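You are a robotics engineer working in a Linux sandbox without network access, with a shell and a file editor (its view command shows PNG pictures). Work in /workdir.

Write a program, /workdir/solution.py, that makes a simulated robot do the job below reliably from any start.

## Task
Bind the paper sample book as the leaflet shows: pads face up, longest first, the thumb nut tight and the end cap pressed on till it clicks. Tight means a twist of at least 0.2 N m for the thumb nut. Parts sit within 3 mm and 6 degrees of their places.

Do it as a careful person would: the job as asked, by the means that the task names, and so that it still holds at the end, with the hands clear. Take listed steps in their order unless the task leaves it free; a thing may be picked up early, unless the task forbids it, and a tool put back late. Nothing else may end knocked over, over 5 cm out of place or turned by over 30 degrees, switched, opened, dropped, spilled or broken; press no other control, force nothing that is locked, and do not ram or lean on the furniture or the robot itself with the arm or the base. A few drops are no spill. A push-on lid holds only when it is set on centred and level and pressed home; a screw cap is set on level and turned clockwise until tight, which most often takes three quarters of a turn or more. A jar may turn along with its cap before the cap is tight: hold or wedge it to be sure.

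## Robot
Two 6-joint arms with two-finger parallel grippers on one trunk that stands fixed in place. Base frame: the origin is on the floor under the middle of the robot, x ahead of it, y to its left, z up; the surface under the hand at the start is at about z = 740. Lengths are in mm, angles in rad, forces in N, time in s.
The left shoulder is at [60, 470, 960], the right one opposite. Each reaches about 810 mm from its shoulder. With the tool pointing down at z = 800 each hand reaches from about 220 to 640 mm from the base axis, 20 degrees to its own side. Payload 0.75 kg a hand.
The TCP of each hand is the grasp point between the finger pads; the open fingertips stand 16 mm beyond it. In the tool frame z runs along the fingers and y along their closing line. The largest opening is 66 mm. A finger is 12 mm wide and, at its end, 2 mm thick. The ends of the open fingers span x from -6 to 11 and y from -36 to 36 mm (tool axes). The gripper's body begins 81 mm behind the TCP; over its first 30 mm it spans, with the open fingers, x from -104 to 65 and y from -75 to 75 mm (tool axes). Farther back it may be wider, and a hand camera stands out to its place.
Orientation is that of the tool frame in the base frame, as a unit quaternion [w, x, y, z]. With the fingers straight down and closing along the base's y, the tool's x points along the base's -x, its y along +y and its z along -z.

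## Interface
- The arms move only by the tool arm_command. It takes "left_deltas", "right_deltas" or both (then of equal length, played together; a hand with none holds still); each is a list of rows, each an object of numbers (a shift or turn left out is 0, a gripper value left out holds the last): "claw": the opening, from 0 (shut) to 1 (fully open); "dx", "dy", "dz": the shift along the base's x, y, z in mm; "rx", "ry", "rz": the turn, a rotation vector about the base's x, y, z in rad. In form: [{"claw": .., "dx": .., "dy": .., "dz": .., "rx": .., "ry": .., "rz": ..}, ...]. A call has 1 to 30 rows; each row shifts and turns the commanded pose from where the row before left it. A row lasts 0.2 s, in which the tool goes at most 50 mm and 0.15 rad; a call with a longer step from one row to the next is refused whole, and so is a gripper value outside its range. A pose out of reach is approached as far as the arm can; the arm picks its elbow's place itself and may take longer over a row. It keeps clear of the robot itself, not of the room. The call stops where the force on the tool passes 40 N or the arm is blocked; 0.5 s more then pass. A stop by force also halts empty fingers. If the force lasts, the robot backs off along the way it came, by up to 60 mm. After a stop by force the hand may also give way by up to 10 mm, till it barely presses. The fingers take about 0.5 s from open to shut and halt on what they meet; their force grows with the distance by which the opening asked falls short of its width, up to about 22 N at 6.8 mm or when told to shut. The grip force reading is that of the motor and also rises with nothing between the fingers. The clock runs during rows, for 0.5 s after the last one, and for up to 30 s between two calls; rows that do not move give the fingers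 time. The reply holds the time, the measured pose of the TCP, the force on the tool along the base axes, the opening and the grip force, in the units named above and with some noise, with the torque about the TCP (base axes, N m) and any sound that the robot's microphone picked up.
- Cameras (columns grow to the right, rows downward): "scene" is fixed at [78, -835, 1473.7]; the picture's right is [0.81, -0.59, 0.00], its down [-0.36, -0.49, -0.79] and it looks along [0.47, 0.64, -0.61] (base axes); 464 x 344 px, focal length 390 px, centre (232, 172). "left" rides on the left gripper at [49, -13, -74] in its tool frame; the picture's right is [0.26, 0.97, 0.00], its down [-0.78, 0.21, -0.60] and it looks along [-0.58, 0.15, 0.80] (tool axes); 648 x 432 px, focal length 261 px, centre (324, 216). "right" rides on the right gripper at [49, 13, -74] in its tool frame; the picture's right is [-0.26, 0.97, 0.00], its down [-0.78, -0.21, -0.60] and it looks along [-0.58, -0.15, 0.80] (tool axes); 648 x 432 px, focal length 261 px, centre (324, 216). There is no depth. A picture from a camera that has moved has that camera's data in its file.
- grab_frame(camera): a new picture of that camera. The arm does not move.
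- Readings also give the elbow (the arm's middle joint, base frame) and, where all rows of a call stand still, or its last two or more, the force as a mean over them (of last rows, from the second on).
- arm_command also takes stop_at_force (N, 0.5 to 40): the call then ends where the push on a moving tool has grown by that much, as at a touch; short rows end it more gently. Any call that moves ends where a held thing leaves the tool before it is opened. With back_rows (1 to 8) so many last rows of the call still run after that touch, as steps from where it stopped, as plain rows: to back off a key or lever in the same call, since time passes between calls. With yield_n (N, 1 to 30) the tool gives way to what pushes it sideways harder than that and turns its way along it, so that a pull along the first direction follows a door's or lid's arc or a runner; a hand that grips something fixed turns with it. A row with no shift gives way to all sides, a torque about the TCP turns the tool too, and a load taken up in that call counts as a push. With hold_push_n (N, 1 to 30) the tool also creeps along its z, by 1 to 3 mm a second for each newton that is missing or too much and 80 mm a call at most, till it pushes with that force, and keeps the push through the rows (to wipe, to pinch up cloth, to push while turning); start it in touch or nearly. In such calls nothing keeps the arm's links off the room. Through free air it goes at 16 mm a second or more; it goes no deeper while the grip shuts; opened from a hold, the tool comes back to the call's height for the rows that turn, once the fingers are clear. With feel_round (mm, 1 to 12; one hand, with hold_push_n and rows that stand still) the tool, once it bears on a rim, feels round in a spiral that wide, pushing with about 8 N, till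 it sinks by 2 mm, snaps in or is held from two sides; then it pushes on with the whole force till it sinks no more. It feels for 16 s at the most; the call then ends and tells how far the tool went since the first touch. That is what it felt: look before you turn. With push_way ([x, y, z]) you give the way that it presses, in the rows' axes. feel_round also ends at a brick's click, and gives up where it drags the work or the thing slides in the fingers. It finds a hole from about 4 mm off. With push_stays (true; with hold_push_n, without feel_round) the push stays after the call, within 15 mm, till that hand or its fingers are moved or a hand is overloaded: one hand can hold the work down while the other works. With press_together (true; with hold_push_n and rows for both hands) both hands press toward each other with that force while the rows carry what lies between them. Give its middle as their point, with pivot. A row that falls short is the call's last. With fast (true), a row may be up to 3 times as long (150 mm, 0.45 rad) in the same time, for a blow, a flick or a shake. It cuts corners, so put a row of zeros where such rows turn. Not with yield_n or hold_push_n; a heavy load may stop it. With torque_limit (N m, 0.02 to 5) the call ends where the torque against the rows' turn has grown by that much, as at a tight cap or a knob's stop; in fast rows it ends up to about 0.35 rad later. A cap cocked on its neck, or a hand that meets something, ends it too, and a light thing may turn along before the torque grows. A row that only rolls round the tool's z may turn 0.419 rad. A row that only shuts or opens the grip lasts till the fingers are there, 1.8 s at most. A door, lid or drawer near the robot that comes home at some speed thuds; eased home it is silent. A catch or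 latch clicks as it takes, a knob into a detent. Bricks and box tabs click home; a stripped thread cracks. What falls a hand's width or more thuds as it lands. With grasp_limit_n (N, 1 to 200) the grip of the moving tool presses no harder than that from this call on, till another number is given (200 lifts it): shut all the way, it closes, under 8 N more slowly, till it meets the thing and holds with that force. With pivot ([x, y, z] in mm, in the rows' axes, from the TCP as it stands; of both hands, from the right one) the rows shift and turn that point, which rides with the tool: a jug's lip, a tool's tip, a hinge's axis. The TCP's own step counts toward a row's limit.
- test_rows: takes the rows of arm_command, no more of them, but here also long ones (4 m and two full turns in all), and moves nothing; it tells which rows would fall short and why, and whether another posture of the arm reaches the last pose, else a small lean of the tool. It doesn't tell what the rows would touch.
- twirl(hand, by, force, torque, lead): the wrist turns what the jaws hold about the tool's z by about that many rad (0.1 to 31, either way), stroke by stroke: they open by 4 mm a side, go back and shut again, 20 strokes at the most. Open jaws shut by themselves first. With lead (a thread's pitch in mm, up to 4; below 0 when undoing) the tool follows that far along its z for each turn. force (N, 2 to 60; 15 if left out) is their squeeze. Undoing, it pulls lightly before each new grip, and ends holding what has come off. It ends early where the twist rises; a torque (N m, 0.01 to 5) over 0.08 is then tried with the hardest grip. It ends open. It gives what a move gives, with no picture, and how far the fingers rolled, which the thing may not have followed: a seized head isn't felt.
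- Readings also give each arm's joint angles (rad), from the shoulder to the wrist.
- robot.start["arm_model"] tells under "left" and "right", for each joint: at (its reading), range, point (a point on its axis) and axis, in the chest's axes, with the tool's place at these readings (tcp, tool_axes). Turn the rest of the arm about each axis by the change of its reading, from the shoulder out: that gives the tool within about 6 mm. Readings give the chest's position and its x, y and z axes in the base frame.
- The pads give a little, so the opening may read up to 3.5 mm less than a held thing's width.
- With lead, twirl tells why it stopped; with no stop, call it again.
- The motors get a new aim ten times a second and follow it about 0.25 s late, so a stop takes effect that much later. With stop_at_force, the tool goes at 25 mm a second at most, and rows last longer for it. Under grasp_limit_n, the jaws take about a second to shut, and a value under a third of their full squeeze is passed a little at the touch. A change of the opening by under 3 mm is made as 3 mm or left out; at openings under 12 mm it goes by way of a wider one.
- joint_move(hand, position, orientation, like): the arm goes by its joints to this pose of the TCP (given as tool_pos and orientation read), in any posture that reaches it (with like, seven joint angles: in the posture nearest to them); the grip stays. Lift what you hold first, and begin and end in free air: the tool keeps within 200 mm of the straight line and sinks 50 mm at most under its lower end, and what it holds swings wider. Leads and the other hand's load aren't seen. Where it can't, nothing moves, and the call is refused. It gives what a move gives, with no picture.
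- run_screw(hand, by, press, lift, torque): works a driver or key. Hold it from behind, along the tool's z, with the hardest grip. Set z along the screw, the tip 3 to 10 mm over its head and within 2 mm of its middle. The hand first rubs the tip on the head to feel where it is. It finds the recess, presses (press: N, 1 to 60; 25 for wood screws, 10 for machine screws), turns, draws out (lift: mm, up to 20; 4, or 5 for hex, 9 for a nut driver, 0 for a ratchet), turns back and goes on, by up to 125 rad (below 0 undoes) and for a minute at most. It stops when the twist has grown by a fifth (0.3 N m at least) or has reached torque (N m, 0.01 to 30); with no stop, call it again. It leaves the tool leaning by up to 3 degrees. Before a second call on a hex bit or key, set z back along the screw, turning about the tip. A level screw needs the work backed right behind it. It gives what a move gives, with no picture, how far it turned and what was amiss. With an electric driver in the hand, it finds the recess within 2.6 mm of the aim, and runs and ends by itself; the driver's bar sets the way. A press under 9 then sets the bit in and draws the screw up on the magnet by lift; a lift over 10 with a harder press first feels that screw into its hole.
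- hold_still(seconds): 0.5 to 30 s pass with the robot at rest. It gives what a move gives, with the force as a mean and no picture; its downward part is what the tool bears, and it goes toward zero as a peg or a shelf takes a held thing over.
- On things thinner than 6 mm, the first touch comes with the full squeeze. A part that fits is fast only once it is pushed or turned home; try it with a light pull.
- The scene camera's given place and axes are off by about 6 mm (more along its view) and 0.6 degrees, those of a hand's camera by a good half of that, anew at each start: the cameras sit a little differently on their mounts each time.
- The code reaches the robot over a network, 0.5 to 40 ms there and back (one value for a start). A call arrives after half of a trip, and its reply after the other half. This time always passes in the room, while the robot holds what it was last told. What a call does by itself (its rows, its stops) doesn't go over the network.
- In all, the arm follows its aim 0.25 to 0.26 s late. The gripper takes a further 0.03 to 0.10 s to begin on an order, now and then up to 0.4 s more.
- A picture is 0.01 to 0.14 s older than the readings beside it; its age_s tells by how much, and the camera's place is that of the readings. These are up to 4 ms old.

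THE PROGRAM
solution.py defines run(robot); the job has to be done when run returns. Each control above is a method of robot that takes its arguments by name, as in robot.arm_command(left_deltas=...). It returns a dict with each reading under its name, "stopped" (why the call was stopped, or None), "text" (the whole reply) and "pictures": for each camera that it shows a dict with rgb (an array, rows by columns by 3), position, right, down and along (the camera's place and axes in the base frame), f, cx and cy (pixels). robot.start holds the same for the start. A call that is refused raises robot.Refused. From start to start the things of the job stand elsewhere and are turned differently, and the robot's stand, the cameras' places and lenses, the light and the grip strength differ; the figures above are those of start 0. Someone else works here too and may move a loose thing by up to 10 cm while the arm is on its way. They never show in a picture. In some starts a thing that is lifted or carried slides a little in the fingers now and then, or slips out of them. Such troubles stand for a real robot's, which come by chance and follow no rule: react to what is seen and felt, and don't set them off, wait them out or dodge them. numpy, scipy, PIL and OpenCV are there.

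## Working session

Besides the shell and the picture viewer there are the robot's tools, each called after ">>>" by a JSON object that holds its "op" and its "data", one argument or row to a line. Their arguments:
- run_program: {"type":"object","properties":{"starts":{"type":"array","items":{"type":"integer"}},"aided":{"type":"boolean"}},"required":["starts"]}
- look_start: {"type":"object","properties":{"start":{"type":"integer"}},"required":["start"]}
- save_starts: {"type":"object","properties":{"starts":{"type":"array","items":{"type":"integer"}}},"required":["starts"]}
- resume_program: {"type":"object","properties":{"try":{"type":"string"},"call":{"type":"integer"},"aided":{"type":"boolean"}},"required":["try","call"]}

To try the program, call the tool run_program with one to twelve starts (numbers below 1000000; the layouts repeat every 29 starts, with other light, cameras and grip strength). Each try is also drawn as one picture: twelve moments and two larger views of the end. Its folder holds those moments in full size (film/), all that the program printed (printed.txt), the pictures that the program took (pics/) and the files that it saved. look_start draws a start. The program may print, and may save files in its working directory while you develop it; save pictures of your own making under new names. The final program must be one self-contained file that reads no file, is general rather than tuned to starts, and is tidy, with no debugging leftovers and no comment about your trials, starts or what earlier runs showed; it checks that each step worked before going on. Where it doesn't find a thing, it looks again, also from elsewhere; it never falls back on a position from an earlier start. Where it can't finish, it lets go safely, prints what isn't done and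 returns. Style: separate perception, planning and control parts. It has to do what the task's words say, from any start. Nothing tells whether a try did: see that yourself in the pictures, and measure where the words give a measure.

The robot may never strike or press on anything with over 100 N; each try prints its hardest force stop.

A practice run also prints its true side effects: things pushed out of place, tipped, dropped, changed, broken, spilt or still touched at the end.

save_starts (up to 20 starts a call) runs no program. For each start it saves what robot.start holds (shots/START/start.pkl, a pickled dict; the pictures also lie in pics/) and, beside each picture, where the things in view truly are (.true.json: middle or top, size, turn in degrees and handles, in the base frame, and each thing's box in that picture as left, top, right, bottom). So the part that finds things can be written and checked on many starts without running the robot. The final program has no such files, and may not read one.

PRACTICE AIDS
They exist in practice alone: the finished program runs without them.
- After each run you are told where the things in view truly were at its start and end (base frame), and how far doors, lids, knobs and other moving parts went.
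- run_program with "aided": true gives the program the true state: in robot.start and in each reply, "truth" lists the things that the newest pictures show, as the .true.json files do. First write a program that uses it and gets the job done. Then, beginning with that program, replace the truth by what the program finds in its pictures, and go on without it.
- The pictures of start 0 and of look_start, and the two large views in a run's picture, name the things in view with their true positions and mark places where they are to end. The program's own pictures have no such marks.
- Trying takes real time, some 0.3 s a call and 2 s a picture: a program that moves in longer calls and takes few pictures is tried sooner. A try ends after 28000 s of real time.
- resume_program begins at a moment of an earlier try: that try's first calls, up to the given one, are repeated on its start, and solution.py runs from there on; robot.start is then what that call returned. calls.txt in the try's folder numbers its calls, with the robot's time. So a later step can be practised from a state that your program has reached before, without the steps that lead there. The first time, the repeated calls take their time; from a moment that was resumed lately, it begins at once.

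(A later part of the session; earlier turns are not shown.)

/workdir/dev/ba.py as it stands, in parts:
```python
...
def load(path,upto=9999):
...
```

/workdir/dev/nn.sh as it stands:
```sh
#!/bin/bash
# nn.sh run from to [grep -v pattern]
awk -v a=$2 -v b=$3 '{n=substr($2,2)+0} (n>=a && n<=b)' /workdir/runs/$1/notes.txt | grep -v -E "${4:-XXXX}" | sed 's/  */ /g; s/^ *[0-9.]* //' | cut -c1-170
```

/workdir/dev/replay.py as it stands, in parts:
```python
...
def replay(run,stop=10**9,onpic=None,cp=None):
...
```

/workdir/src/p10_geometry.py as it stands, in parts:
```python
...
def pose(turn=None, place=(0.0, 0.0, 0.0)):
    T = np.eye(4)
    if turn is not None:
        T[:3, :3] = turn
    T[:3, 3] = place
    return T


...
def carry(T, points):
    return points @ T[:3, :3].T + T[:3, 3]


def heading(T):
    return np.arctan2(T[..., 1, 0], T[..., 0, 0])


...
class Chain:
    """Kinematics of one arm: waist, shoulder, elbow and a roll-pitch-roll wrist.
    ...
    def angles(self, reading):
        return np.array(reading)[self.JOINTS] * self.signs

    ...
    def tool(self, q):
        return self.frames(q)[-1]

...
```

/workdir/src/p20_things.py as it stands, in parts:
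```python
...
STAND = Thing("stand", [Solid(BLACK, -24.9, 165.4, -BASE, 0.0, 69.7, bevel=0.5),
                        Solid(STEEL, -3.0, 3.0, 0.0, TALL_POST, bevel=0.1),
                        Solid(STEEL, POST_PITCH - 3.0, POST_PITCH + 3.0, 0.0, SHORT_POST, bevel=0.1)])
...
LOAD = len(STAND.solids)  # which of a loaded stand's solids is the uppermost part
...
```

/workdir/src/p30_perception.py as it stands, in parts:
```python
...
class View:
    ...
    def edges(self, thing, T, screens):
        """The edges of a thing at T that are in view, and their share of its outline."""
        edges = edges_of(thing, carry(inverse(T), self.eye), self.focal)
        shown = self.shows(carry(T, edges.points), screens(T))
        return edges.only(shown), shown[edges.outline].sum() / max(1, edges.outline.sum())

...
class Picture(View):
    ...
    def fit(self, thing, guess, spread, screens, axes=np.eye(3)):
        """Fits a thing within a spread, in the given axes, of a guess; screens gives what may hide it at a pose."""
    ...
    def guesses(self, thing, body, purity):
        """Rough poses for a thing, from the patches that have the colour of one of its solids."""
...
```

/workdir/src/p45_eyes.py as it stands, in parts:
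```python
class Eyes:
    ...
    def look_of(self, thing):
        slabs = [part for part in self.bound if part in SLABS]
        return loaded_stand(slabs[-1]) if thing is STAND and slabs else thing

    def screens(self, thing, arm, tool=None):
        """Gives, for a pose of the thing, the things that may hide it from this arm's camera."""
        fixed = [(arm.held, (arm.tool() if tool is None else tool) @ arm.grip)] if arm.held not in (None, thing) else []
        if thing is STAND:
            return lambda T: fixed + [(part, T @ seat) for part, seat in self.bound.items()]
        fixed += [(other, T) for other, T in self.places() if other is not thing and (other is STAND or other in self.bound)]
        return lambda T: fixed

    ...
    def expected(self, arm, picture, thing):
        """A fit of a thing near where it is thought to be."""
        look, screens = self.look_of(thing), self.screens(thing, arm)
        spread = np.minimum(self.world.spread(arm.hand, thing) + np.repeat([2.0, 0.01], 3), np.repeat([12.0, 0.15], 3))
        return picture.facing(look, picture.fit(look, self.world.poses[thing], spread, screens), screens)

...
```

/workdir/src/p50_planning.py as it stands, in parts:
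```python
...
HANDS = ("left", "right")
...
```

```bash
cd /workdir/dev; cat > d66.py <<'EOF'
from lib import *
L=pickle.load(open('/workdir/runs/042_start66/log.pkl','rb'));S=L[0][2]
C={h:Chain(S['arm_model'][h],S['chest position']) for h in HANDS}
print(C['right'].limits.T)
for i in list(range(90,108))+list(range(132,139)):
    n,k,r,_=L[i]
    if n=='joint_move':
        q=C['right'].angles(k['like']);T=C['right'].tool(q)
        print(i,'goal',q,T[:3,3],'z',T[:3,2],'wrist',carry(T,np.array([0,0,-230.])),'REF' if isinstance(r,str) else ('got',C['right'].angles(r['right_joint angles']),r['right_elbow']))
    elif n=='arm_command': print(i,'cmd',C['right'].angles(r['right_joint angles']),r['right_tool_pos'],[l for l in r['text'].split('\n') if not l.startswith(('left','right','chest','time','truth'))])
print(L[100][2])
EOF
python3 d66.py | cut -c1-260; sed -n '/^class Chain/,$p' ../src/p10_geometry.py
```

```text
[[-3.05 -1.82  0.03 -3.05 -1.83 -3.05]
 [ 3.05  1.22  3.11  3.05  2.2   3.05]]
90 goal [1.02 0.43 1.15 0.26 1.05 2.43] [ 323.66   44.4  1037.87] z [ 0.07  0.53 -0.84] wrist [ 308.35  -78.34 1231.78] ('got', array([1.02, 0.48, 1.17, 0.27, 1.05, 2.42]), [160.1, -307.9, 1199.0])
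91 goal [ 0.97 -0.1   2.79 -1.74  1.78 -2.86] [ 316.07 -437.04 1045.42] z [ 0.83 -0.49  0.26] wrist [ 125.08 -323.19  986.61] REF
92 goal [ 0.99  0.17  1.98 -0.74  1.42 -0.22] [ 339.14 -284.37  943.5 ] z [ 0.41 -0.59 -0.7 ] wrist [ 244.45 -149.45 1103.9 ] ('got', array([ 0.99,  0.21,  1.97, -0.73,  1.42, -0.22]), [125.0, -369.8, 1241.9])
93 goal [ 0.97 -0.1   2.79 -1.74  1.78 -2.86] [ 315.99 -436.36 1045.42] z [ 0.83 -0.49  0.26] wrist [ 124.69 -323.02  986.61] REF
94 goal [ 0.98  0.03  2.38 -1.24  1.6  -1.54] [ 337.17 -394.01  995.01] z [ 0.64 -0.74 -0.2 ] wrist [ 190.26 -222.97 1040.39] ('got', array([ 0.98,  0.06,  2.37, -1.23,  1.59, -1.54]), [102.9, -405.0, 1255.9])
95 goal [ 0.97 -0.1   2.79 -1.74  1.78 -2.86] [ 315.99 -436.36 1045.42] z [ 0.83 -0.49  0.26] wrist [ 124.69 -323.02  986.61] ('got', array([ 0.97, -0.07,  2.79, -1.73,  1.77, -2.86]), [81.0, -440.1, 1263.9])
96 goal [ 0.98  0.71  2.68 -1.74  1.77 -2.86] [ 337.08 -404.37  889.44] z [ 0.92 -0.37  0.16] wrist [ 126.3  -319.55  853.69] REF
97 goal [ 0.98  0.3   2.72 -1.73  1.77 -2.86] [ 336.46 -406.18  975.42] z [ 0.88 -0.43  0.22] wrist [ 135.08 -307.02  925.28] ('got', array([ 0.98,  0.29,  2.73, -1.73,  1.77, -2.86]), [140.9, -351.1, 1230.0])
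98 goal [ 0.98  0.71  2.68 -1.74  1.77 -2.86] [ 337.08 -404.37  889.44] z [ 0.92 -0.37  0.16] wrist [ 126.3  -319.55  853.69] REF
99 goal [ 0.98  0.48  2.7  -1.73  1.77 -2.86] [ 339.31 -401.32  937.42] z [ 0.89 -0.4   0.19] wrist [ 133.48 -308.84  892.91] ('got', array([ 0.98,  0.48,  2.71, -1.73,  1.77, -2.86]), [167.1, -311.8, 1199.0])
100 goal [ 0.98  0.71  2.68 -1.74  1.77 -2.86] [ 336.39 -405.38  889.59] z [ 0.92 -0.37  0.15] wrist [ 125.52 -320.71  854.06] REF
101 cmd [ 0.97  0.24  2.73 -1.77  1.75 -3.06] [339.3, -403.3, 984.6] []
102 goal [ 0.98  0.71  2.68 -1.74  1.78 -2.86] [ 336.89 -404.51  890.19] z [ 0.92 -0.37  0.16] wrist [ 126.33 -319.53  853.58] REF
103 goal [ 0.97  0.45  2.7  -1.76  1.76 -2.96] [ 341.9  -398.16  941.53] z [ 0.9  -0.39  0.19] wrist [ 134.74 -308.07  898.31] ('got', array([ 0.97,  0.45,  2.71, -1.75,  1.75, -2.96]), [163.1, -318.9, 1204.9])
104 goal [ 0.98  0.71  2.68 -1.74  1.78 -2.86] [ 336.36 -405.19  890.25] z [ 0.92 -0.37  0.16] wrist [ 125.52 -320.74  853.96] REF
105 goal [ 0.98  0.56  2.69 -1.75  1.76 -2.91] [ 341.02 -399.39  919.23] z [ 0.91 -0.38  0.17] wrist [ 132.45 -310.86  879.71] ('got', array([ 0.97,  0.55,  2.69, -1.75,  1.76, -2.92]), [177.0, -298.1, 1184.1])
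106 goal [ 0.98  0.71  2.68 -1.74  1.77 -2.86] [ 336.39 -405.38  889.59] z [ 0.92 -0.37  0.15] wrist [ 125.52 -320.71  854.06] REF
107 cmd [ 0.98  0.36  2.72 -1.77  1.74 -3.07] [341.7, -398.3, 956.1] []
132 goal [ 0.77  0.71  2.68 -1.94  1.84 -2.87] [ 362.81 -428.54  892.43] z [ 0.91 -0.37  0.17] wrist [ 153.   -342.91  853.07] ('got', array([ 0.77,  0.7 ,  2.69, -1.94,  1.83, -2.87]), [233.0, -304.0, 1149.9])
133 cmd [ 0.76  0.73  2.69 -1.94  1.83 -2.87] [361.1, -430.8, 885.9] []
135 cmd [ 0.76  0.73  2.67 -1.94  1.83 -2.86] [364.2, -427.9, 885.5] []
136 cmd [ 0.77  0.73  2.65 -1.93  1.83 -2.85] [366.2, -423.4, 887.0] []
137 cmd [ 0.77  0.73  2.65 -1.93  1.83 -2.85] [366.3, -423.3, 887.0] []
138 cmd [ 1.01  0.54  2.67 -1.72  1.75 -2.94] [340.0, -389.6, 921.2] []
refused: it found no way there; nothing moved
class Chain:
    """Kinematics of one arm: waist, shoulder, elbow and a roll-pitch-roll wrist.

    Joint angles are those of the right arm; the left arm's readings are mirrored into them.
    """

    JOINTS = [0, 1, 3, 4, 5, 6]
    AXES = (2, 1, 1, 2, 1, 2)

    def __init__(self, model, chest):
        points = np.array(model["point"])[self.JOINTS] + chest[2] * UP
        mirror = np.sign(model["axis"][0][2])
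        self.signs = np.array([mirror, 1, 1, mirror, 1, mirror])
        self.limits = np.array(model["range"])[self.JOINTS]
        self.zero = np.zeros(6)
        self.base = shift(*points[1])
        upper = points[2] - points[1]
        self.upper = length(upper)
        self.fore = length(points[4] - points[2])
        self.hand = shift(z=length(model["tcp"] + chest[2] * UP - points[4]))
        at = self.angles(model["at"])
        self.crook = np.arctan2(upper[0] * np.cos(at[0]) + upper[1] * np.sin(at[0]), upper[2]) - at[1]

    def angles(self, reading):
        return np.array(reading)[self.JOINTS] * self.signs

    def reading(self, q):
        return np.insert(q * self.signs, 2, 0.0).tolist()

    def corrected(self, errors):
        """This arm with errors in its joints' zeros, its base, its links and its hand."""
        other = copy.copy(self)
        other.zero = errors[:6]
        other.base = nudged(self.base, errors[6:12])
        other.upper, other.fore = self.upper + errors[12], self.fore + errors[13]
        other.hand = self.hand @ nudged(np.eye(4), errors[14:20] + errors[20:26])
        return other

    def frames(self, q):
        """Frames of the six joints and of the tool."""
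        links = [np.eye(4)] * 6
        links[2] = shift(self.upper * np.sin(self.crook), 0.0, self.upper * np.cos(self.crook))
        links[3] = shift(z=self.fore)
        T, out = self.base, []
        for link, axis, angle in zip(links, self.AXES, q + self.zero):
            T = T @ link @ spin(axis, angle)
            out.append(T)
        return out + [T @ self.hand]

    def tool(self, q):
        return self.frames(q)[-1]

    def jacobian(self, q):
        frames = self.frames(q)
        axes = np.array([F[:3, k] for F, k in zip(frames, self.AXES)])
        levers = frames[-1][:3, 3] - np.array([F[:3, 3] for F in frames[:6]])
        return np.vstack([np.cross(axes, levers).T, axes.T])

    def solve(self, T):
        """Elbow-up joint angles for tool pose(s) T, and how much reach (mm) is left over."""
        T = inverse(self.base) @ T @ inverse(self.hand)
        wrist = T[..., :3, 3]
        a, b = self.upper, self.fore
        span = np.clip(length(wrist), 50.0, a + b - 0.01)
        bend = np.arccos((span * span - a * a - b * b) / (2 * a * b))
        lift = np.arctan2(b * np.sin(bend), a + b * np.cos(bend))
        waist = np.arctan2(wrist[..., 1], wrist[..., 0])
        shoulder = np.arctan2(length(wrist[..., :2]), wrist[..., 2]) - lift - self.crook
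        elbow = bend + self.crook
        W = inverse(spin(2, waist) @ spin(1, shoulder + elbow)) @ T
        q = np.stack([waist, shoulder, elbow, np.arctan2(W[..., 1, 2], W[..., 0, 2]),
                      np.arccos(np.clip(W[..., 2, 2], -1, 1)), np.arctan2(W[..., 2, 1], -W[..., 2, 0])], axis=-1)
        return wrap(q - self.zero), a + b - length(wrist)
```

```bash
cd /workdir/dev; cat > d67.py <<'EOF'
from replay import *
run='042_start67'
def onpic(i,B,arm,p):
    if i in(656,658,669,791,795,800,803):
        look=B.eyes.look_of(STAND);sc=B.eyes.screens(STAND,arm)
        if STAND in B.world.poses:
            s=B.eyes.expected(arm,p,STAND);print(i,'exp',s and (s.share,s.score,s.spill,s.marks,s.pose[:2,3],np.degrees(heading(s.pose))))
        if i in(800,803,791):
          for purity,body in product((0.5,0.9,0.2),look.solids[:1]+look.solids[LOAD:]):
            for g in p.guesses(look,body,purity):
                sh=p.edges(look,g,sc)[1];s=p.fit(look,g,[14.,14,20,.05,.05,.08],sc) if sh>.15 else None
                print('   ',purity,body is look.body,g[:2,3],round(np.degrees(heading(g))),round(sh,2),s and (np.array([s.share,s.score,s.spill,s.marks]),s.pose[:3,3],round(np.degrees(heading(s.pose)))))
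B=replay(run,804,onpic,'thumb');print(B.world.nominal['right'].hand[2,3])
EOF
python3 d67.py 2>&1 | sed 's/np.float[0-9]*//g; s/array//g' | cut -c1-200
```

```text
656 exp ((0.4608695652173913), (0.3887880986937591), (0.027583962), (0.4423076923076923), ([465.42, -94.52]), (151.8604463893642))
658 exp ((0.40869565217391307), (0.48145117294053463), (0.050709754), (0.4230769230769231), ([465.02, -95.13]), (151.70670405896976))
669 exp ((0.34782608695652173), (0.2927404154445156), (0.106443554), (0.38636363636363635), ([466.4 , -93.62]), (152.31457575682862))
791 exp ((0.36363636363636365), (0.3360169491525423), (0.4574193), (0.35294117647058826), ([470.3 , -96.72]), (151.8933590296241))
    0.5 True [420.77 104.01] 109 0.33 (([0.33, 0.05, 0.  , 0.  ]), ([422.67, 104.68, 754.79]), 109)
    0.5 True [391.27  93.76] 109 0.32 (([0.32, 0.  , 0.  , 0.  ]), ([391.27,  93.76, 754.  ]), 109)
    0.5 True [406.51 145.07] 109 0.26 (([0.24, 0.14, 0.  , 0.  ]), ([406.54, 148.06, 760.1 ]), 110)
    0.5 True [377.   134.82] 109 0.25 (([0.23, 0.  , 0.  , 0.  ]), ([375.96, 137.77, 760.38]), 109)
    0.5 True [330.9  267.54] -71 0.25 (([0.23, 0.  , 0.  , 0.  ]), ([330.  , 270.12, 759.57]), -71)
    0.5 True [360.41 277.79] -71 0.26 (([0.24, 0.18, 0.  , 0.  ]), ([359.54, 279.76, 758.27]), -70)
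    0.5 True [345.17 226.48] -71 0.32 (([0.32, 0.  , 0.  , 0.  ]), ([345.17, 226.48, 754.  ]), -71)
    0.5 True [374.67 236.73] -71 0.33 (([0.33, 0.06, 0.  , 0.  ]), ([375.77, 237.13, 754.48]), -70)
    0.5 True [ 542.61 -156.57] 146 0.59 (([0.6 , 0.44, 0.3 , 0.03]), ([ 552.46, -155.63,  752.84]), 146)
    0.5 True [ 476.54 -112.19] 146 0.36 (([0.37, 0.62, 0.54, 0.41]), ([ 479.33, -106.98,  747.35]), 150)
    0.5 True [359.91 -33.85] -34 0.42 (([0.44, 0.57, 0.45, 0.03]), ([362.85, -29.12, 752.07]), -34)
    0.5 True [425.98 -78.23] -34 0.56 (([0.53, 0.14, 0.04, 0.54]), ([420.65, -82.78, 758.91]), -34)
    0.5 False [ 464.55 -108.88] 146 0.35 (([0.34, 0.98, 0.04, 1.  ]), ([ 460.99, -110.2 ,  753.46]), 146)
    0.5 False [441.24 -93.36] -34 0.73 (([0.71, 0.17, 0.18, 0.21]), ([441.25, -96.76, 752.06]), -34)
    0.9 True [421.16 104.14] 109 0.33 (([0.33, 0.05, 0.  , 0.  ]), ([422.82, 104.73, 754.7 ]), 110)
    0.9 True [391.27  93.76] 109 0.32 (([0.32, 0.  , 0.  , 0.  ]), ([391.27,  93.76, 754.  ]), 109)
    0.9 True [405.96 147.9 ] 109 0.26 (([0.24, 0.18, 0.  , 0.  ]), ([406.28, 150.07, 758.35]), 110)
    0.9 True [376.07 137.52] 109 0.24 (([0.23, 0.  , 0.  , 0.  ]), ([375.27, 139.79, 758.92]), 109)
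    0.9 True [329.96 270.24] -71 0.24 (([0.23, 0.  , 0.  , 0.  ]), ([329.27, 272.22, 758.3 ]), -71)
    0.9 True [359.85 280.62] -71 0.26 (([0.24, 0.15, 0.  , 0.  ]), ([358.87, 282.2 , 757.52]), -70)
    0.9 True [345.17 226.48] -71 0.32 (([0.32, 0.  , 0.  , 0.  ]), ([345.17, 226.48, 754.  ]), -71)
    0.9 True [375.06 236.86] -71 0.33 (([0.33, 0.06, 0.  , 0.  ]), ([375.81, 237.14, 754.33]), -70)
    0.9 True [ 549.38 -161.69] 146 0.6 (([0.6 , 0.44, 0.29, 0.03]), ([ 551.87, -156.03,  762.33]), 146)
    0.9 True [ 476.58 -111.67] 146 0.37 (([0.38, 0.66, 0.53, 0.41]), ([ 479.86, -106.51,  746.56]), 150)
    0.9 True [360.78 -32.11] -34 0.42 (([0.44, 0.52, 0.47, 0.  ]), ([362.74, -27.77, 754.95]), -34)
    0.9 True [433.58 -82.13] -34 0.66 (([0.61, 0.3 , 0.3 , 0.26]), ([435.48, -77.29, 753.53]), -34)
    0.9 False [ 464.55 -108.95] 146 0.35 (([0.34, 0.98, 0.04, 1.  ]), ([ 460.99, -110.2 ,  753.46]), 146)
    0.9 False [441.23 -93.44] -34 0.73 (([0.71, 0.18, 0.18, 0.19]), ([441.31, -96.74, 752.81]), -34)
    0.2 True [420.57 103.94] 109 0.33 (([0.33, 0.05, 0.  , 0.  ]), ([422.6 , 104.66, 754.85]), 109)
    0.2 True [391.27  93.76] 109 0.32 (([0.32, 0.  , 0.  , 0.  ]), ([391.27,  93.76, 754.  ]), 109)
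    0.2 True [406.3 145. ] 109 0.26 (([0.24, 0.14, 0.  , 0.  ]), ([406.58, 148.08, 760.22]), 110)
    0.2 True [377.   134.82] 109 0.25 (([0.23, 0.  , 0.  , 0.  ]), ([375.99, 137.7 , 760.23]), 109)
    0.2 True [330.9  267.54] -71 0.25 (([0.23, 0.  , 0.  , 0.  ]), ([330.  , 270.12, 759.57]), -71)
    0.2 True [360.2  277.72] -71 0.26 (([0.24, 0.15, 0.  , 0.  ]), ([359.29, 280.02, 758.97]), -70)
    0.2 True [345.17 226.48] -71 0.32 (([0.32, 0.  , 0.  , 0.  ]), ([345.17, 226.48, 754.  ]), -71)
    0.2 True [374.46 236.66] -71 0.33 (([0.33, 0.06, 0.  , 0.  ]), ([375.75, 237.13, 754.57]), -70)
    0.2 True [ 541.23 -156.49] 146 0.58 (([0.6 , 0.45, 0.3 , 0.03]), ([ 552.49, -155.57,  751.82]), 146)
    0.2 True [ 476.45 -112.9 ] 146 0.36 (([0.35, 0.4 , 0.09, 0.34]), ([ 473.95, -119.04,  755.08]), 146)
    0.2 True [359.87 -34.47] -34 0.42 (([0.44, 0.52, 0.47, 0.  ]), ([362.72, -27.83, 754.99]), -34)
    0.2 True [424.66 -78.06] -34 0.56 (([0.53, 0.14, 0.04, 0.56]), ([421.21, -83.19, 758.34]), -34)
    0.2 False [ 464.31 -108.93] 147 0.35 (([0.34, 0.98, 0.04, 1.  ]), ([ 460.99, -110.2 ,  753.46]), 146)
    0.2 False [440.84 -93.66] -33 0.73 (([0.71, 0.16, 0.17, 0.21]), ([441.16, -96.94, 751.93]), -34)
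795 exp ((0.2818181818181818), (0.259744623655914), (0.5222987), (0.48717948717948717), ([463.78, -96.74]), (151.23981747141065))
800 exp ((0.34782608695652173), (0.00494140225460014), (0.51856714), (0.3076923076923077), ([465.76, -95.14]), (151.57499955517866))
    0.5 True [ 536.43 -159.64] 146 0.72 (([0.71, 0.3 , 0.02, 0.33]), ([ 537.21, -161.53,  765.78]), 146)
    0.5 True [ 503.32 -137.46] 146 0.53 (([0.54, 0.65, 0.03, 0.37]), ([ 502.46, -136.54,  758.68]), 147)
    0.5 True [386.59 -59.27] -34 0.55 (([0.57, 0.08, 0.02, 0.39]), ([389.56, -62.6 , 754.25]), -33)
    0.5 True [419.7  -81.45] -34 0.72 (([0.9 , 0.23, 0.03, 0.5 ]), ([422.51, -84.37, 753.63]), -33)
    0.5 False [ 454.21 -140.46] 58 0.61 (([0.64, 0.02, 0.03, 0.47]), ([ 460.24, -139.51,  764.88]), 57)
    0.5 False [ 470.46 -114.71] 58 0.69 (([0.7 , 0.03, 0.03, 0.28]), ([ 461.89, -122.54,  754.28]), 56)
    0.5 False [ 494.24 -131.16] 148 0.56 (([0.54, 0.48, 0.03, 0.51]), ([ 490.6 , -129.35,  758.47]), 147)
    0.5 False [ 469.05 -115.27] 148 0.47 (([0.39, 0.87, 0.03, 0.75]), ([ 469.82, -115.78,  755.5 ]), 146)
    0.5 False [485.4  -91.03] -122 0.6 (([0.62, 0.11, 0.04, 0.53]), ([ 489.88, -112.55,  740.21]), -124)
    0.5 False [ 469.15 -116.78] -122 0.65 (([0.62, 0.07, 0.06, 0.63]), ([ 463.  , -102.37,  775.02]), -124)
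    0.5 False [ 445.37 -100.32] -32 0.89 (([0.88, 0.27, 0.03, 0.56]), ([445.27, -99.16, 758.41]), -33)
    0.5 False [ 470.56 -116.22] -32 0.88 (([0.87, 0.34, 0.04, 0.55]), ([ 477.09, -116.71,  742.35]), -33)
    0.5 False [ 422.95 -119.44] 56 0.62 (([0.66, 0.01, 0.03, 0.52]), ([ 425.37, -112.11,  757.37]), 57)
    0.5 False [440.28 -93.73] 56 0.7 (([0.7 , 0.06, 0.05, 0.38]), ([ 431.74, -102.63,  753.28]), 56)
    0.5 False [ 460.26 -109.02] 146 0.34 (([0.35, 0.94, 0.04, 0.94]), ([ 460.66, -110.01,  753.49]), 146)
    0.5 False [441.84 -96.6 ] 146 0.26 (([0.33, 0.95, 0.08, 0.62]), ([ 451.38, -103.89,  753.13]), 146)
    0.5 False [455.93 -70.51] -124 0.45 (([0.41, 0.02, 0.05, 0.41]), ([447.18, -75.72, 765.35]), -125)
    0.5 False [438.6  -96.23] -124 0.43 (([0.39, 0.04, 0.1 , 0.29]), ([437.4 , -84.4 , 768.69]), -124)
    0.5 False [418.62 -80.94] -34 0.71 (([0.76, 0.22, 0.03, 0.36]), ([423.49, -85.57, 749.72]), -34)
    0.5 False [437.04 -93.36] -34 0.73 (([0.74, 0.16, 0.04, 0.57]), ([437.17, -94.24, 750.42]), -32)
    0.9 True [ 536.56 -159.8 ] 146 0.72 (([0.71, 0.31, 0.02, 0.4 ]), ([ 537.23, -161.51,  765.82]), 146)
    0.9 True [ 529.31 -170.7 ] 146 0.74 (([0.73, 0.28, 0.02, 0.33]), ([ 535.83, -162.31,  769.24]), 145)
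    0.9 True [ 502.43 -137.07] 146 0.52 (([0.58, 0.5 , 0.02, 0.48]), ([ 499.16, -135.  ,  758.53]), 147)
    0.9 True [ 495.17 -147.97] 146 0.57 (([0.48, 0.58, 0.03, 0.53]), ([ 495.76, -133.26,  758.48]), 147)
    0.9 True [378.23 -70.09] -34 0.69 (([0.55, 0.31, 0.03, 0.45]), ([378.81, -60.77, 777.17]), -33)
    0.9 True [385.49 -59.2 ] -34 0.54 (([0.56, 0.27, 0.02, 0.55]), ([383.41, -58.24, 759.74]), -33)
    0.9 True [412.36 -92.83] -34 0.85 (([0.73, 0.3 , 0.03, 0.36]), ([422.98, -85.71, 749.94]), -33)
    0.9 True [419.62 -81.93] -34 0.72 (([0.9 , 0.24, 0.03, 0.52]), ([422.59, -84.46, 753.1 ]), -33)
    0.9 False [ 454.35 -141.25] 57 0.62 (([0.63, 0.04, 0.03, 0.44]), ([ 459.35, -143.2 ,  762.25]), 57)
    0.9 False [ 471.83 -113.85] 57 0.69 (([0.7 , 0.03, 0.02, 0.47]), ([ 461.19, -122.1 ,  755.05]), 56)
    0.9 False [ 497.74 -133.05] 147 0.53 (([0.55, 0.43, 0.03, 0.46]), ([ 491.42, -129.79,  757.9 ]), 147)
    0.9 False [ 467.1  -113.51] 147 0.39 (([0.38, 0.87, 0.03, 0.75]), ([ 469.67, -115.66,  755.75]), 146)
    0.9 False [486.89 -90.25] -123 0.6 (([0.61, 0.11, 0.05, 0.47]), ([ 494.07, -113.17,  732.06]), -123)
    0.9 False [ 469.41 -117.65] -123 0.65 (([0.6 , 0.05, 0.06, 0.6 ]), ([ 460.12, -100.52,  775.36]), -124)
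    0.9 False [443.5  -98.45] -33 0.74 (([0.73, 0.25, 0.03, 0.45]), ([442.71, -97.59, 759.78]), -33)
    0.9 False [ 474.13 -117.99] -33 0.73 (([0.88, 0.29, 0.02, 0.47]), ([ 474.02, -116.19,  747.88]), -32)
    0.9 False [ 418.31 -117.13] 55 0.64 (([0.65, 0.01, 0.03, 0.47]), ([ 421.87, -114.27,  755.81]), 54)
    0.9 False [436.88 -90.74] 55 0.69 (([0.7 , 0.06, 0.04, 0.28]), ([424.46, -97.16, 758.87]), 56)
    0.9 False [ 459.88 -109.53] 145 0.32 (([0.35, 0.94, 0.04, 0.94]), ([ 460.65, -110.02,  753.45]), 146)
    0.9 False [434.32 -91.54] 145 0.2 (([0.2 , 0.78, 0.1 , 0.24]), ([434.79, -92.73, 753.01]), 146)
    0.9 False [453.   -67.84] -125 0.39 (([0.4 , 0.03, 0.06, 0.37]), ([446.45, -74.63, 765.8 ]), -126)
    0.9 False [434.43 -94.23] -125 0.39 (([0.4 , 0.08, 0.02, 0.24]), ([434.16, -81.02, 762.43]), -122)
    0.9 False [411.42 -75.43] -35 0.67 (([0.62, 0.13, 0.03, 0.73]), ([406.25, -73.81, 755.63]), -33)
    0.9 False [436.99 -93.42] -35 0.76 (([0.76, 0.22, 0.04, 0.63]), ([436.07, -93.76, 751.58]), -33)
    0.2 True [ 536.25 -159.44] 146 0.71 (([0.71, 0.31, 0.02, 0.33]), ([ 537.17, -161.57,  765.77]), 146)
    0.2 True [ 504.21 -137.96] 146 0.53 (([0.57, 0.63, 0.03, 0.38]), ([ 498.1 , -133.82,  758.63]), 147)
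    0.2 True [387.51 -59.71] -34 0.55 (([0.57, 0.07, 0.02, 0.43]), ([389.49, -62.58, 754.31]), -33)
    0.2 True [419.55 -81.2 ] -34 0.71 (([0.9 , 0.24, 0.03, 0.52]), ([422.66, -84.56, 752.8 ]), -33)
    0.2 False [ 675.94 -188.79] 84 0.58 (([0.58, 0.  , 0.  , 0.56]), ([ 675.9 , -185.8 ,  761.88]), 87)
    0.2 False [ 678.87 -159.36] 84 0.43 (([0.46, 0.  , 0.  , 0.53]), ([ 678.11, -162.52,  746.79]), 83)
    0.2 False [ 707.06 -162.96] 174 0.63 (([0.63, 0.01, 0.05, 0.81]), ([ 707.18, -162.77,  754.46]), 174)
    0.2 False [ 678.39 -160.1 ] 174 0.62 (([0.61, 0.03, 0.12, 0.65]), ([ 679.73, -165.15,  745.29]), 175)
    0.2 False [ 681.64 -131.5 ] -96 0.66 (([0.66, 0.  , 0.  , 0.64]), ([ 679.61, -128.77,  759.41]), -96)
    0.2 False [ 678.72 -160.93] -96 0.66 (([0.67, 0.  , 0.  , 0.58]), ([ 677.41, -162.17,  746.69]), -96)
    0.2 False [ 650.53 -157.33] -6 0.58 (([0.57, 0.  , 0.03, 0.87]), ([ 644.92, -163.46,  745.15]), -5)
    0.2 False [ 679.2  -160.18] -6 0.54 (([0.54, 0.  , 0.05, 0.52]), ([ 679.62, -160.1 ,  761.54]), -5)
    0.2 False [668.27 217.89] 21 0.5 (([0.48, 0.  , 0.04, 0.58]), ([670.58, 216.05, 762.74]), 21)
    0.2 False [694.36 228.04] -159 0.61 (([0.63, 0.02, 0.09, 0.38]), ([691.59, 222.77, 754.  ]), -158)
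    0.2 False [ 464.64 -111.75] 147 0.38 (([0.35, 0.95, 0.04, 0.96]), ([ 460.72, -110.05,  753.4 ]), 146)
    0.2 False [441.21 -96.42] -33 0.74 (([0.73, 0.23, 0.04, 0.62]), ([438.04, -95.19, 749.48]), -33)
    0.2 False [390.95 -88.17] 56 0.43 (([0.41, 0.  , 0.  , 0.45]), ([389.43, -89.1 , 763.34]), 56)
    0.2 False [376.75 -78.68] 56 0.32 (([0.29, 0.  , 0.  , 0.84]), ([372.95, -79.04, 761.52]), 56)
    0.2 False [397.72 -78.03] 56 0.47 (([0.45, 0.  , 0.02, 0.33]), ([395.01, -77.86, 755.54]), 56)
    0.2 False [383.52 -68.55] 56 0.36 (([0.43, 0.05, 0.04, 0.6 ]), ([382.93, -68.91, 757.91]), 55)
    0.2 False [399.06 -45.26] -124 0.1 None
    0.2 False [413.27 -54.75] -124 0.18 (([0.18, 0.48, 0.02, 0.64]), ([410.13, -64.33, 755.7 ]), -123)
    0.2 False [392.3 -55.4] -124 0.08 None
    0.2 False [406.5  -64.88] -124 0.16 (([0.18, 0.44, 0.03, 0.34]), ([404.59, -61.19, 756.17]), -123)
    0.5 True [ 461.83 -103.85] 147 0.38 (([0.39, 0.95, 0.19, 0.  ]), ([ 463.31, -112.07,  750.19]), 147)
    0.5 True [398.51 -62.8 ] 147 0.42 (([0.41, 0.17, 0.14, 0.38]), ([398.48, -65.69, 748.44]), 149)
    0.5 True [280.61  13.62] -33 0.58 (([0.59, 0.28, 0.15, 0.06]), ([276.31,  10.57, 752.23]), -33)
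    0.5 True [343.94 -27.43] -33 0.4 (([0.42, 0.59, 0.24, 0.47]), ([346.13, -36.67, 745.54]), -34)
    0.9 True [ 460.98 -107.99] 146 0.39 (([0.39, 0.96, 0.21, 0.  ]), ([ 463.11, -113.56,  748.34]), 146)
    0.9 True [395.89 -64.27] 146 0.43 (([0.42, 0.15, 0.19, 0.34]), ([399.3 , -67.8 , 754.13]), 147)
    0.9 True [279.25  14.06] -34 0.59 (([0.59, 0.27, 0.24, 0.06]), ([273.61,  12.8 , 755.58]), -34)
    0.9 True [344.34 -29.66] -34 0.41 (([0.42, 0.74, 0.23, 0.22]), ([345.88, -33.68, 751.84]), -34)
    0.2 True [463.18 -99.19] 148 0.37 (([0.37, 0.77, 0.13, 0.  ]), ([ 463.38, -106.12,  758.77]), 146)
    0.2 True [401.25 -61.15] 148 0.41 (([0.41, 0.18, 0.13, 0.55]), ([400.91, -66.07, 749.34]), 150)
    0.2 True [281.53  12.38] -32 0.57 (([0.54, 0.3 , 0.15, 0.05]), ([288.01,   6.43, 760.33]), -32)
    0.2 True [343.46 -25.66] -32 0.4 (([0.4 , 0.85, 0.17, 0.56]), ([346.  , -33.77, 748.77]), -32)
199.71452125471504
```

```bash
cd /workdir/dev; ./nn.sh 042_start71 566 600 'turn \[' | cut -c1-170; echo; ./nn.sh 042_start68 460 480 'turn \[|move'; echo; ./nn.sh 042_start69 690 720 'turn \[|move|observe . (stand|white)' | head -20
```

```text
#566 < move R (590.0,-522.2,783.2 y137.5 s11.5) [-0.86 -0.29 -0.52 -0.01 0.04 -0.14] [-15.20 1.10 4.80]
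#567 < move R (591.0,-523.1,776.3 y137.5 s11.5) [ 1.59 -0.01 -0.73 -0.01 0.01 0.32] [-15.30 0.70 3.90]
#568 < move R (592.1,-524.1,769.4 y137.5 s11.5) [ 0.5 0.38 0.86 0.11 -0.24 -0.03] [-0.90 0.40 4.10]
#569 < set_opening R 0.00 25.60
#570 T clamp [ 609. -525. 755. 138. 0.] -> [ 608. -524. 787. 138. 0.]
#570 < move R (592.1,-524.2,804.7 y137.4 s11.5) [-0.47 0.99 -2.03 0.3 0.13 0.01] [-2.90 -1.10 -8.70]
#571 grip True [ 0.07 -0.08 -0.07 0.03 0.05 -0.09] tip [3.33 0.07 1.99]
#571 < pick True
#571 > aim R
#572 T clamp [ 608. -524. 787. 138. 0.] -> [ 483. -105. 890. 171. 0.]
#574 grip True [-0.04 0.04 -0.1 0. -0.09 -0.08] tip [3.37 0.04 2.09]
#574 < observe r stand sh0.35 sc0.99 sp0.04 mk0.98 (438.8,-70.1,753.9 y-9.4 s0.1)
#574 < aim True
#575 T clamp [ 484. -104. 891. 171. 0.] -> [458. -68. 863. 171. 2.]
#575 < move R (442.2,-69.5,879.7 y170.5 s11.9) [-1.08 -0.18 -0.57 -0.39 0.18 -0.08] [-11.60 -16.20 -0.70]
#576 < line_up [ 0.28 1.73 107.68 0.55 -0.4 -0.11]
#577 T clamp [458. -67. 863. 171. 2.] -> [458. -68. 856. 171. 2.]
#578 grip True [-0.23 -0.15 -0.21 0.07 2.23 -0.04] tip [3.51 0.19 2.43]
#578 < observe r stand sh0.35 sc1.00 sp0.08 mk1.00 (439.0,-70.1,753.9 y-9.3 s0.1)
#578 < reached 95.50 False [-0.5 1.16 99.95 0.13 2.13 -0.11]
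#578 > feel_round
#579 ! arm_command the right tool went since the first touch: [-1.8, -5.3, -2.9]
#579 T stand [514. -77. 797. -9. 0.] -> [513. -80. 798. -9. 2.]
#579 T white [513. -78. 757. -9. 0.] -> [513. -79. 759. -9. 2.]
#579 T pink [507. -76. 764. -9. 0.] -> [507. -77. 766. -9. 2.]
#579 T green [492. -73. 785. -9. 0.] -> [491. -75. 786. -8. 2.]
#579 T orange [486. -73. 792. -10. 0.] -> [486. -76. 793. -10. 2.]
#579 T purple [480. -72. 799. -9. 0.] -> [480. -74. 800. -9. 2.]
#579 T cream [476. -71. 806. -9. 0.] -> [475. -74. 807. -8. 2.]
#579 T red [470. -71. 813. -10. 0.] -> [469. -74. 814. -10. 2.]
#579 T cover [465. -70. 819. -9. 0.] -> [464. -73. 820. -9. 2.]
#579 T clamp [458. -68. 856. 171. 2.] -> [457. -73. 826. 171. 2.]
#580 grip True [-0.79 0.21 1.46 -0.16 -1.3 0.29] tip [ 4.32 -0.05 0.87]
#580 < reached 95.50 True [ 0. -0. 69.94 1.84 -0.36 0.14]
#580 > thread R
#582 T purple [480. -74. 800. -9. 2.] -> [480. -72. 799. -9. 0.]
#582 T red [469. -73. 814. -10. 2.] -> [469. -71. 813. -10. 0.]
#582 T cover [464. -73. 820. -9. 2.] -> [465. -71. 819. -9. 0.]
#582 T clamp [457. -72. 826. 171. 2.] -> [457. -70. 834. 171. 1.]
#582 < move R (439.7,-74.3,847.5 y170.5 s12.4) [ 0.26 2.61 1.71 0.54 -0.37 0.07] [-8.50 -13.10 -2.30]
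#583 T clamp [457. -70. 834. 171. 1.] -> [457. -70. 828. 171. 1.]
#583 < move R (439.7,-74.3,836.5 y170.5 s12.4) [ 0.24 2.75 6.37 0.86 -0.46 0.05] [-4.30 -2.70 6.30]
#584 grip True [-0.04 -0.01 0. -0.02 -0.02 0.01] tip [ 4.36 -0.04 0.87]
#584 < observe r stand sh0.42 sc0.97 sp0.05 mk0.92 (438.4,-70.5,753.9 y-9.3 s0.1)
#584 < reached 68.50 False [-1.74 -0.57 72.5 0.86 -0.61 0.11]
#584 > feel_round
#585 ! arm_command the right tool went since the first touch: [-0.5, -2.3, -2.9]
#585 T purple [480. -72. 799. -9. 0.] -> [480. -74. 800. -9. 1.]
#585 T cream [476. -71. 806. -8. 0.] -> [475. -73. 807. -8. 2.]
#585 T red [470. -71. 813. -10. 0.] -> [469. -73. 814. -9. 2.]
#585 T cover [465. -70. 819. -9. 0.] -> [464. -72. 820. -8. 2.]
#585 T clamp [457. -70. 828. 171. 1.] -> [457. -72. 826. 172. 2.]
#586 grip True [ 0.05 -0.02 -0.04 -0.02 0.6 0.05] tip [ 4.29 -0.02 0.96]
#586 < observe r stand sh0.38 sc0.91 sp0.06 mk0.81 (439.8,-74.0,754.0 y-9.3 s0.0)
#586 < reached 68.50 False [-1.54 -0.63 69.58 0.73 -2.46 1.06]
#587 T red [469. -73. 814. -9. 2.] -> [469. -71. 813. -10. 0.]
#587 T clamp [457. -72. 826. 172. 2.] -> [457. -70. 826. 172. 3.]
#588 T clamp [457. -70. 826. 172. 3.] -> [459. -69. 832. 171. 2.]
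#588 < move R (444.6,-74.3,847.6 y170.4 s12.9) [-1.3 1.81 0.09 0.23 0.13 -0.11] [-14.20 -16.80 -1.40]
#589 T clamp [459. -69. 832. 171. 2.] -> [459. -69. 828. 170. 3.]
#589 < move R (444.6,-74.3,836.6 y170.4 s12.9) [-0.74 2.52 6.03 0.55 -0.16 0.06] [3.70 8.80 13.80]
#590 grip True [-0.05 -0.12 -0.12 -0.04 0.17 -0.05] tip [4.34 0.1 1.1 ]
#590 < observe r stand sh0.45 sc0.91 sp0.05 mk0.85 (440.4,-71.6,754.0 y-8.8 s0.0)
#590 < reached 68.50 False [-1.01 1.34 72.65 1.14 0.77 -0.56]
#590 > feel_round
#591 ! arm_command the right tool went since the first touch: [-1.9, -1.8, -2.6]
#591 T clamp [459. -69. 828. 170. 3.] -> [457. -70. 826. 172. 2.]
#592 grip True [ 0.05 -0.05 0.2 -0.05 -0.12 0.03] tip [4.3 0.15 0.89]
#592 < observe r stand sh0.39 sc0.75 sp0.02 mk0.62 (442.6,-71.3,754.0 y-8.5 s0.0)
#592 < reached 68.50 False [-2.39 -0.48 71.33 2.75 -2.39 1.02]
#594 T clamp [457. -70. 826. 172. 2.] -> [459. -68. 831. 173. 2.]
#594 < move R (447.2,-72.6,847.6 y173.0 s13.0) [-2.2 1.48 0.25 0.26 0.1 0.02] [-15.40 -16.50 -0.90]
#595 T clamp [459. -68. 831. 173. 2.] -> [459. -68. 829. 172. 2.]
#595 < move R (447.2,-72.6,836.6 y173.0 s13.0) [-1.71 1.64 7.74 0.58 -0.14 -0.26] [-13.80 -12.40 10.40]
#596 grip True [-0.63 0.14 0.94 0.04 -3.09 -0.7 ] tip [ 4.91 0.07 -0.31]
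#596 < reached 68.50 False [-1.12 0.94 74.68 0.73 -2.86 0.71]
#596 > feel_round
#597 ! arm_command the right tool went since the first touch: [-1.6, -5.6, -1.7]
#597 T stand [513. -78. 797. -9. 0.] -> [513. -80. 798. -9. 2.]
#597 T white [513. -78. 757. -9. 0.] -> [513. -78. 759. -8. 2.]
#597 T pink [507. -76. 764. -9. 0.] -> [507. -77. 766. -8. 2.]
#597 T yellow [503. -76. 771. -8. 0.] -> [503. -77. 773. -8. 2.]
#597 T green [492. -74. 785. -8. 0.] -> [491. -76. 786. -8. 3.]
#597 T orange [486. -74. 792. -9. 0.] -> [485. -76. 793. -9. 3.]
#597 T purple [480. -73. 799. -9. 0.] -> [480. -75. 801. -9. 3.]
#597 T cream [475. -72. 806. -8. 0.] -> [475. -75. 808. -8. 3.]
#597 T red [469. -71. 813. -10. 0.] -> [469. -75. 815. -9. 3.]
#597 T cover [465. -70. 819. -9. 0.] -> [464. -74. 820. -8. 3.]
#597 T clamp [459. -68. 829. 172. 2.] -> [457. -74. 828. 172. 3.]
#598 grip True [ 0.12 -0.09 0.18 -0.01 0.06 0.03] tip [ 4.8 0.15 -0.48]
#598 < reached 68.50 False [-0. -0. 73.12 2.04 -3.73 1.17]
#599 T clamp [457. -74. 828. 172. 3.] -> [457. -72. 828. 172. 3.]
#600 T red [469. -74. 814. -10. 2.] -> [469. -72. 813. -9. 0.]
#600 T cover [464. -73. 820. -9. 2.] -> [464. -71. 819. -9. 0.]
#600 T clamp [457. -72. 828. 172. 3.] -> [457. -71. 831. 170. 2.]
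#600 < move R (445.9,-77.9,846.2 y170.2 s10.0) [-1.91 3.98 0.24 0.89 -0.19 0.26] [-12.70 -12.50 -2.90]

#462 < observe r clamp sh1.00 sc1.00 sp0.08 mk1.00 (568.2,-186.7,740.0 y67.3 s0.0)
#462 < approach route[right c-0.2 x3 lean-11 turn-0 w26 ]
#462 > pick R clamp x3 lean-11 turn-0 w26
#467 < set_opening R 0.00 25.50
#468 T clamp [ 573. -175. 743. -113. 0.] -> [ 571. -178. 767. -113. 1.]
#469 grip True [ 1.46 0.19 0.31 -0.24 0.5 0.2 ] tip [ 2.44 -0.19 1.88]
#469 < pick True
#469 > aim R
#470 T clamp [ 571. -178. 767. -113. 1.] -> [ 570. -178. 904. -113. 2.]
#471 T clamp [ 570. -178. 904. -113. 2.] -> [386. -92. 888. 84. 1.]
#472 T clamp [386. -92. 888. 84. 1.] -> [384. -93. 878. 83. 1.]
#473 grip False [0. 0. 0. 0. 0. 0.] tip [ 2.44 -0.19 1.88]
#474 T clamp [384. -93. 878. 83. 1.] -> [ 355. -118. 909. 83. 1.]
#475 T clamp [ 355. -118. 909. 83. 1.] -> [ 356. -116. 890. 84. 1.]
#476 T clamp [ 356. -116. 890. 84. 1.] -> [ 353. -119. 876. 84. 1.]
#477 grip False [0. 0. 0. 0. 0. 0.] tip [ 2.44 -0.19 1.88]
#477 < aim False
#477 > set_aside R
#477 > put_down R (476.0,-182.0,740.0 y90.0 s0.0)
#478 T clamp [ 353. -119. 876. 84. 1.] -> [ 352. -120. 908. 84. 2.]
#479 T clamp [ 352. -120. 908. 84. 2.] -> [ 473. -171. 926. -90. 2.]
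#480 T clamp [ 473. -171. 926. -90. 2.] -> [ 479. -167. 794. -90. 2.]

#690 grip True [ 0.01 0.01 0. -0. -0. 0. ] tip [2.07 0.49 1.98]
#691 T end [426. -53. 880. -45. 0.] -> [ 287. -497. 997. -97. 2.]
#691 > inspect L stand
#697 > sweep [stand] 0.00
#702 T end [ 285. -497. 996. -97. 2.] -> [449. -84. 921. -49. 2.]
#703 T end [449. -84. 921. -49. 2.] -> [447. -86. 893. -49. 1.]
#704 grip True [ 0.11 0.03 -0.05 0. 0.01 -0. ] tip [1.96 0.46 2.03]
#705 T end [447. -86. 893. -49. 1.] -> [443. -72. 908. -48. 1.]
#706 T end [443. -72. 908. -48. 1.] -> [441. -73. 894. -48. 1.]
#707 grip True [ 0.02 0. 0.01 0.01 -0. 0. ] tip [1.94 0.46 2.02]
#708 T end [441. -73. 894. -48. 1.] -> [ 286. -497. 997. -101. 1.]
#708 > inspect L stand
#714 > sweep [stand] 0.00
#719 T end [ 285. -498. 997. -101. 1.] -> [451. -95. 907. -54. 2.]
#720 T end [451. -95. 907. -54. 2.] -> [451. -96. 882. -54. 0.]
```

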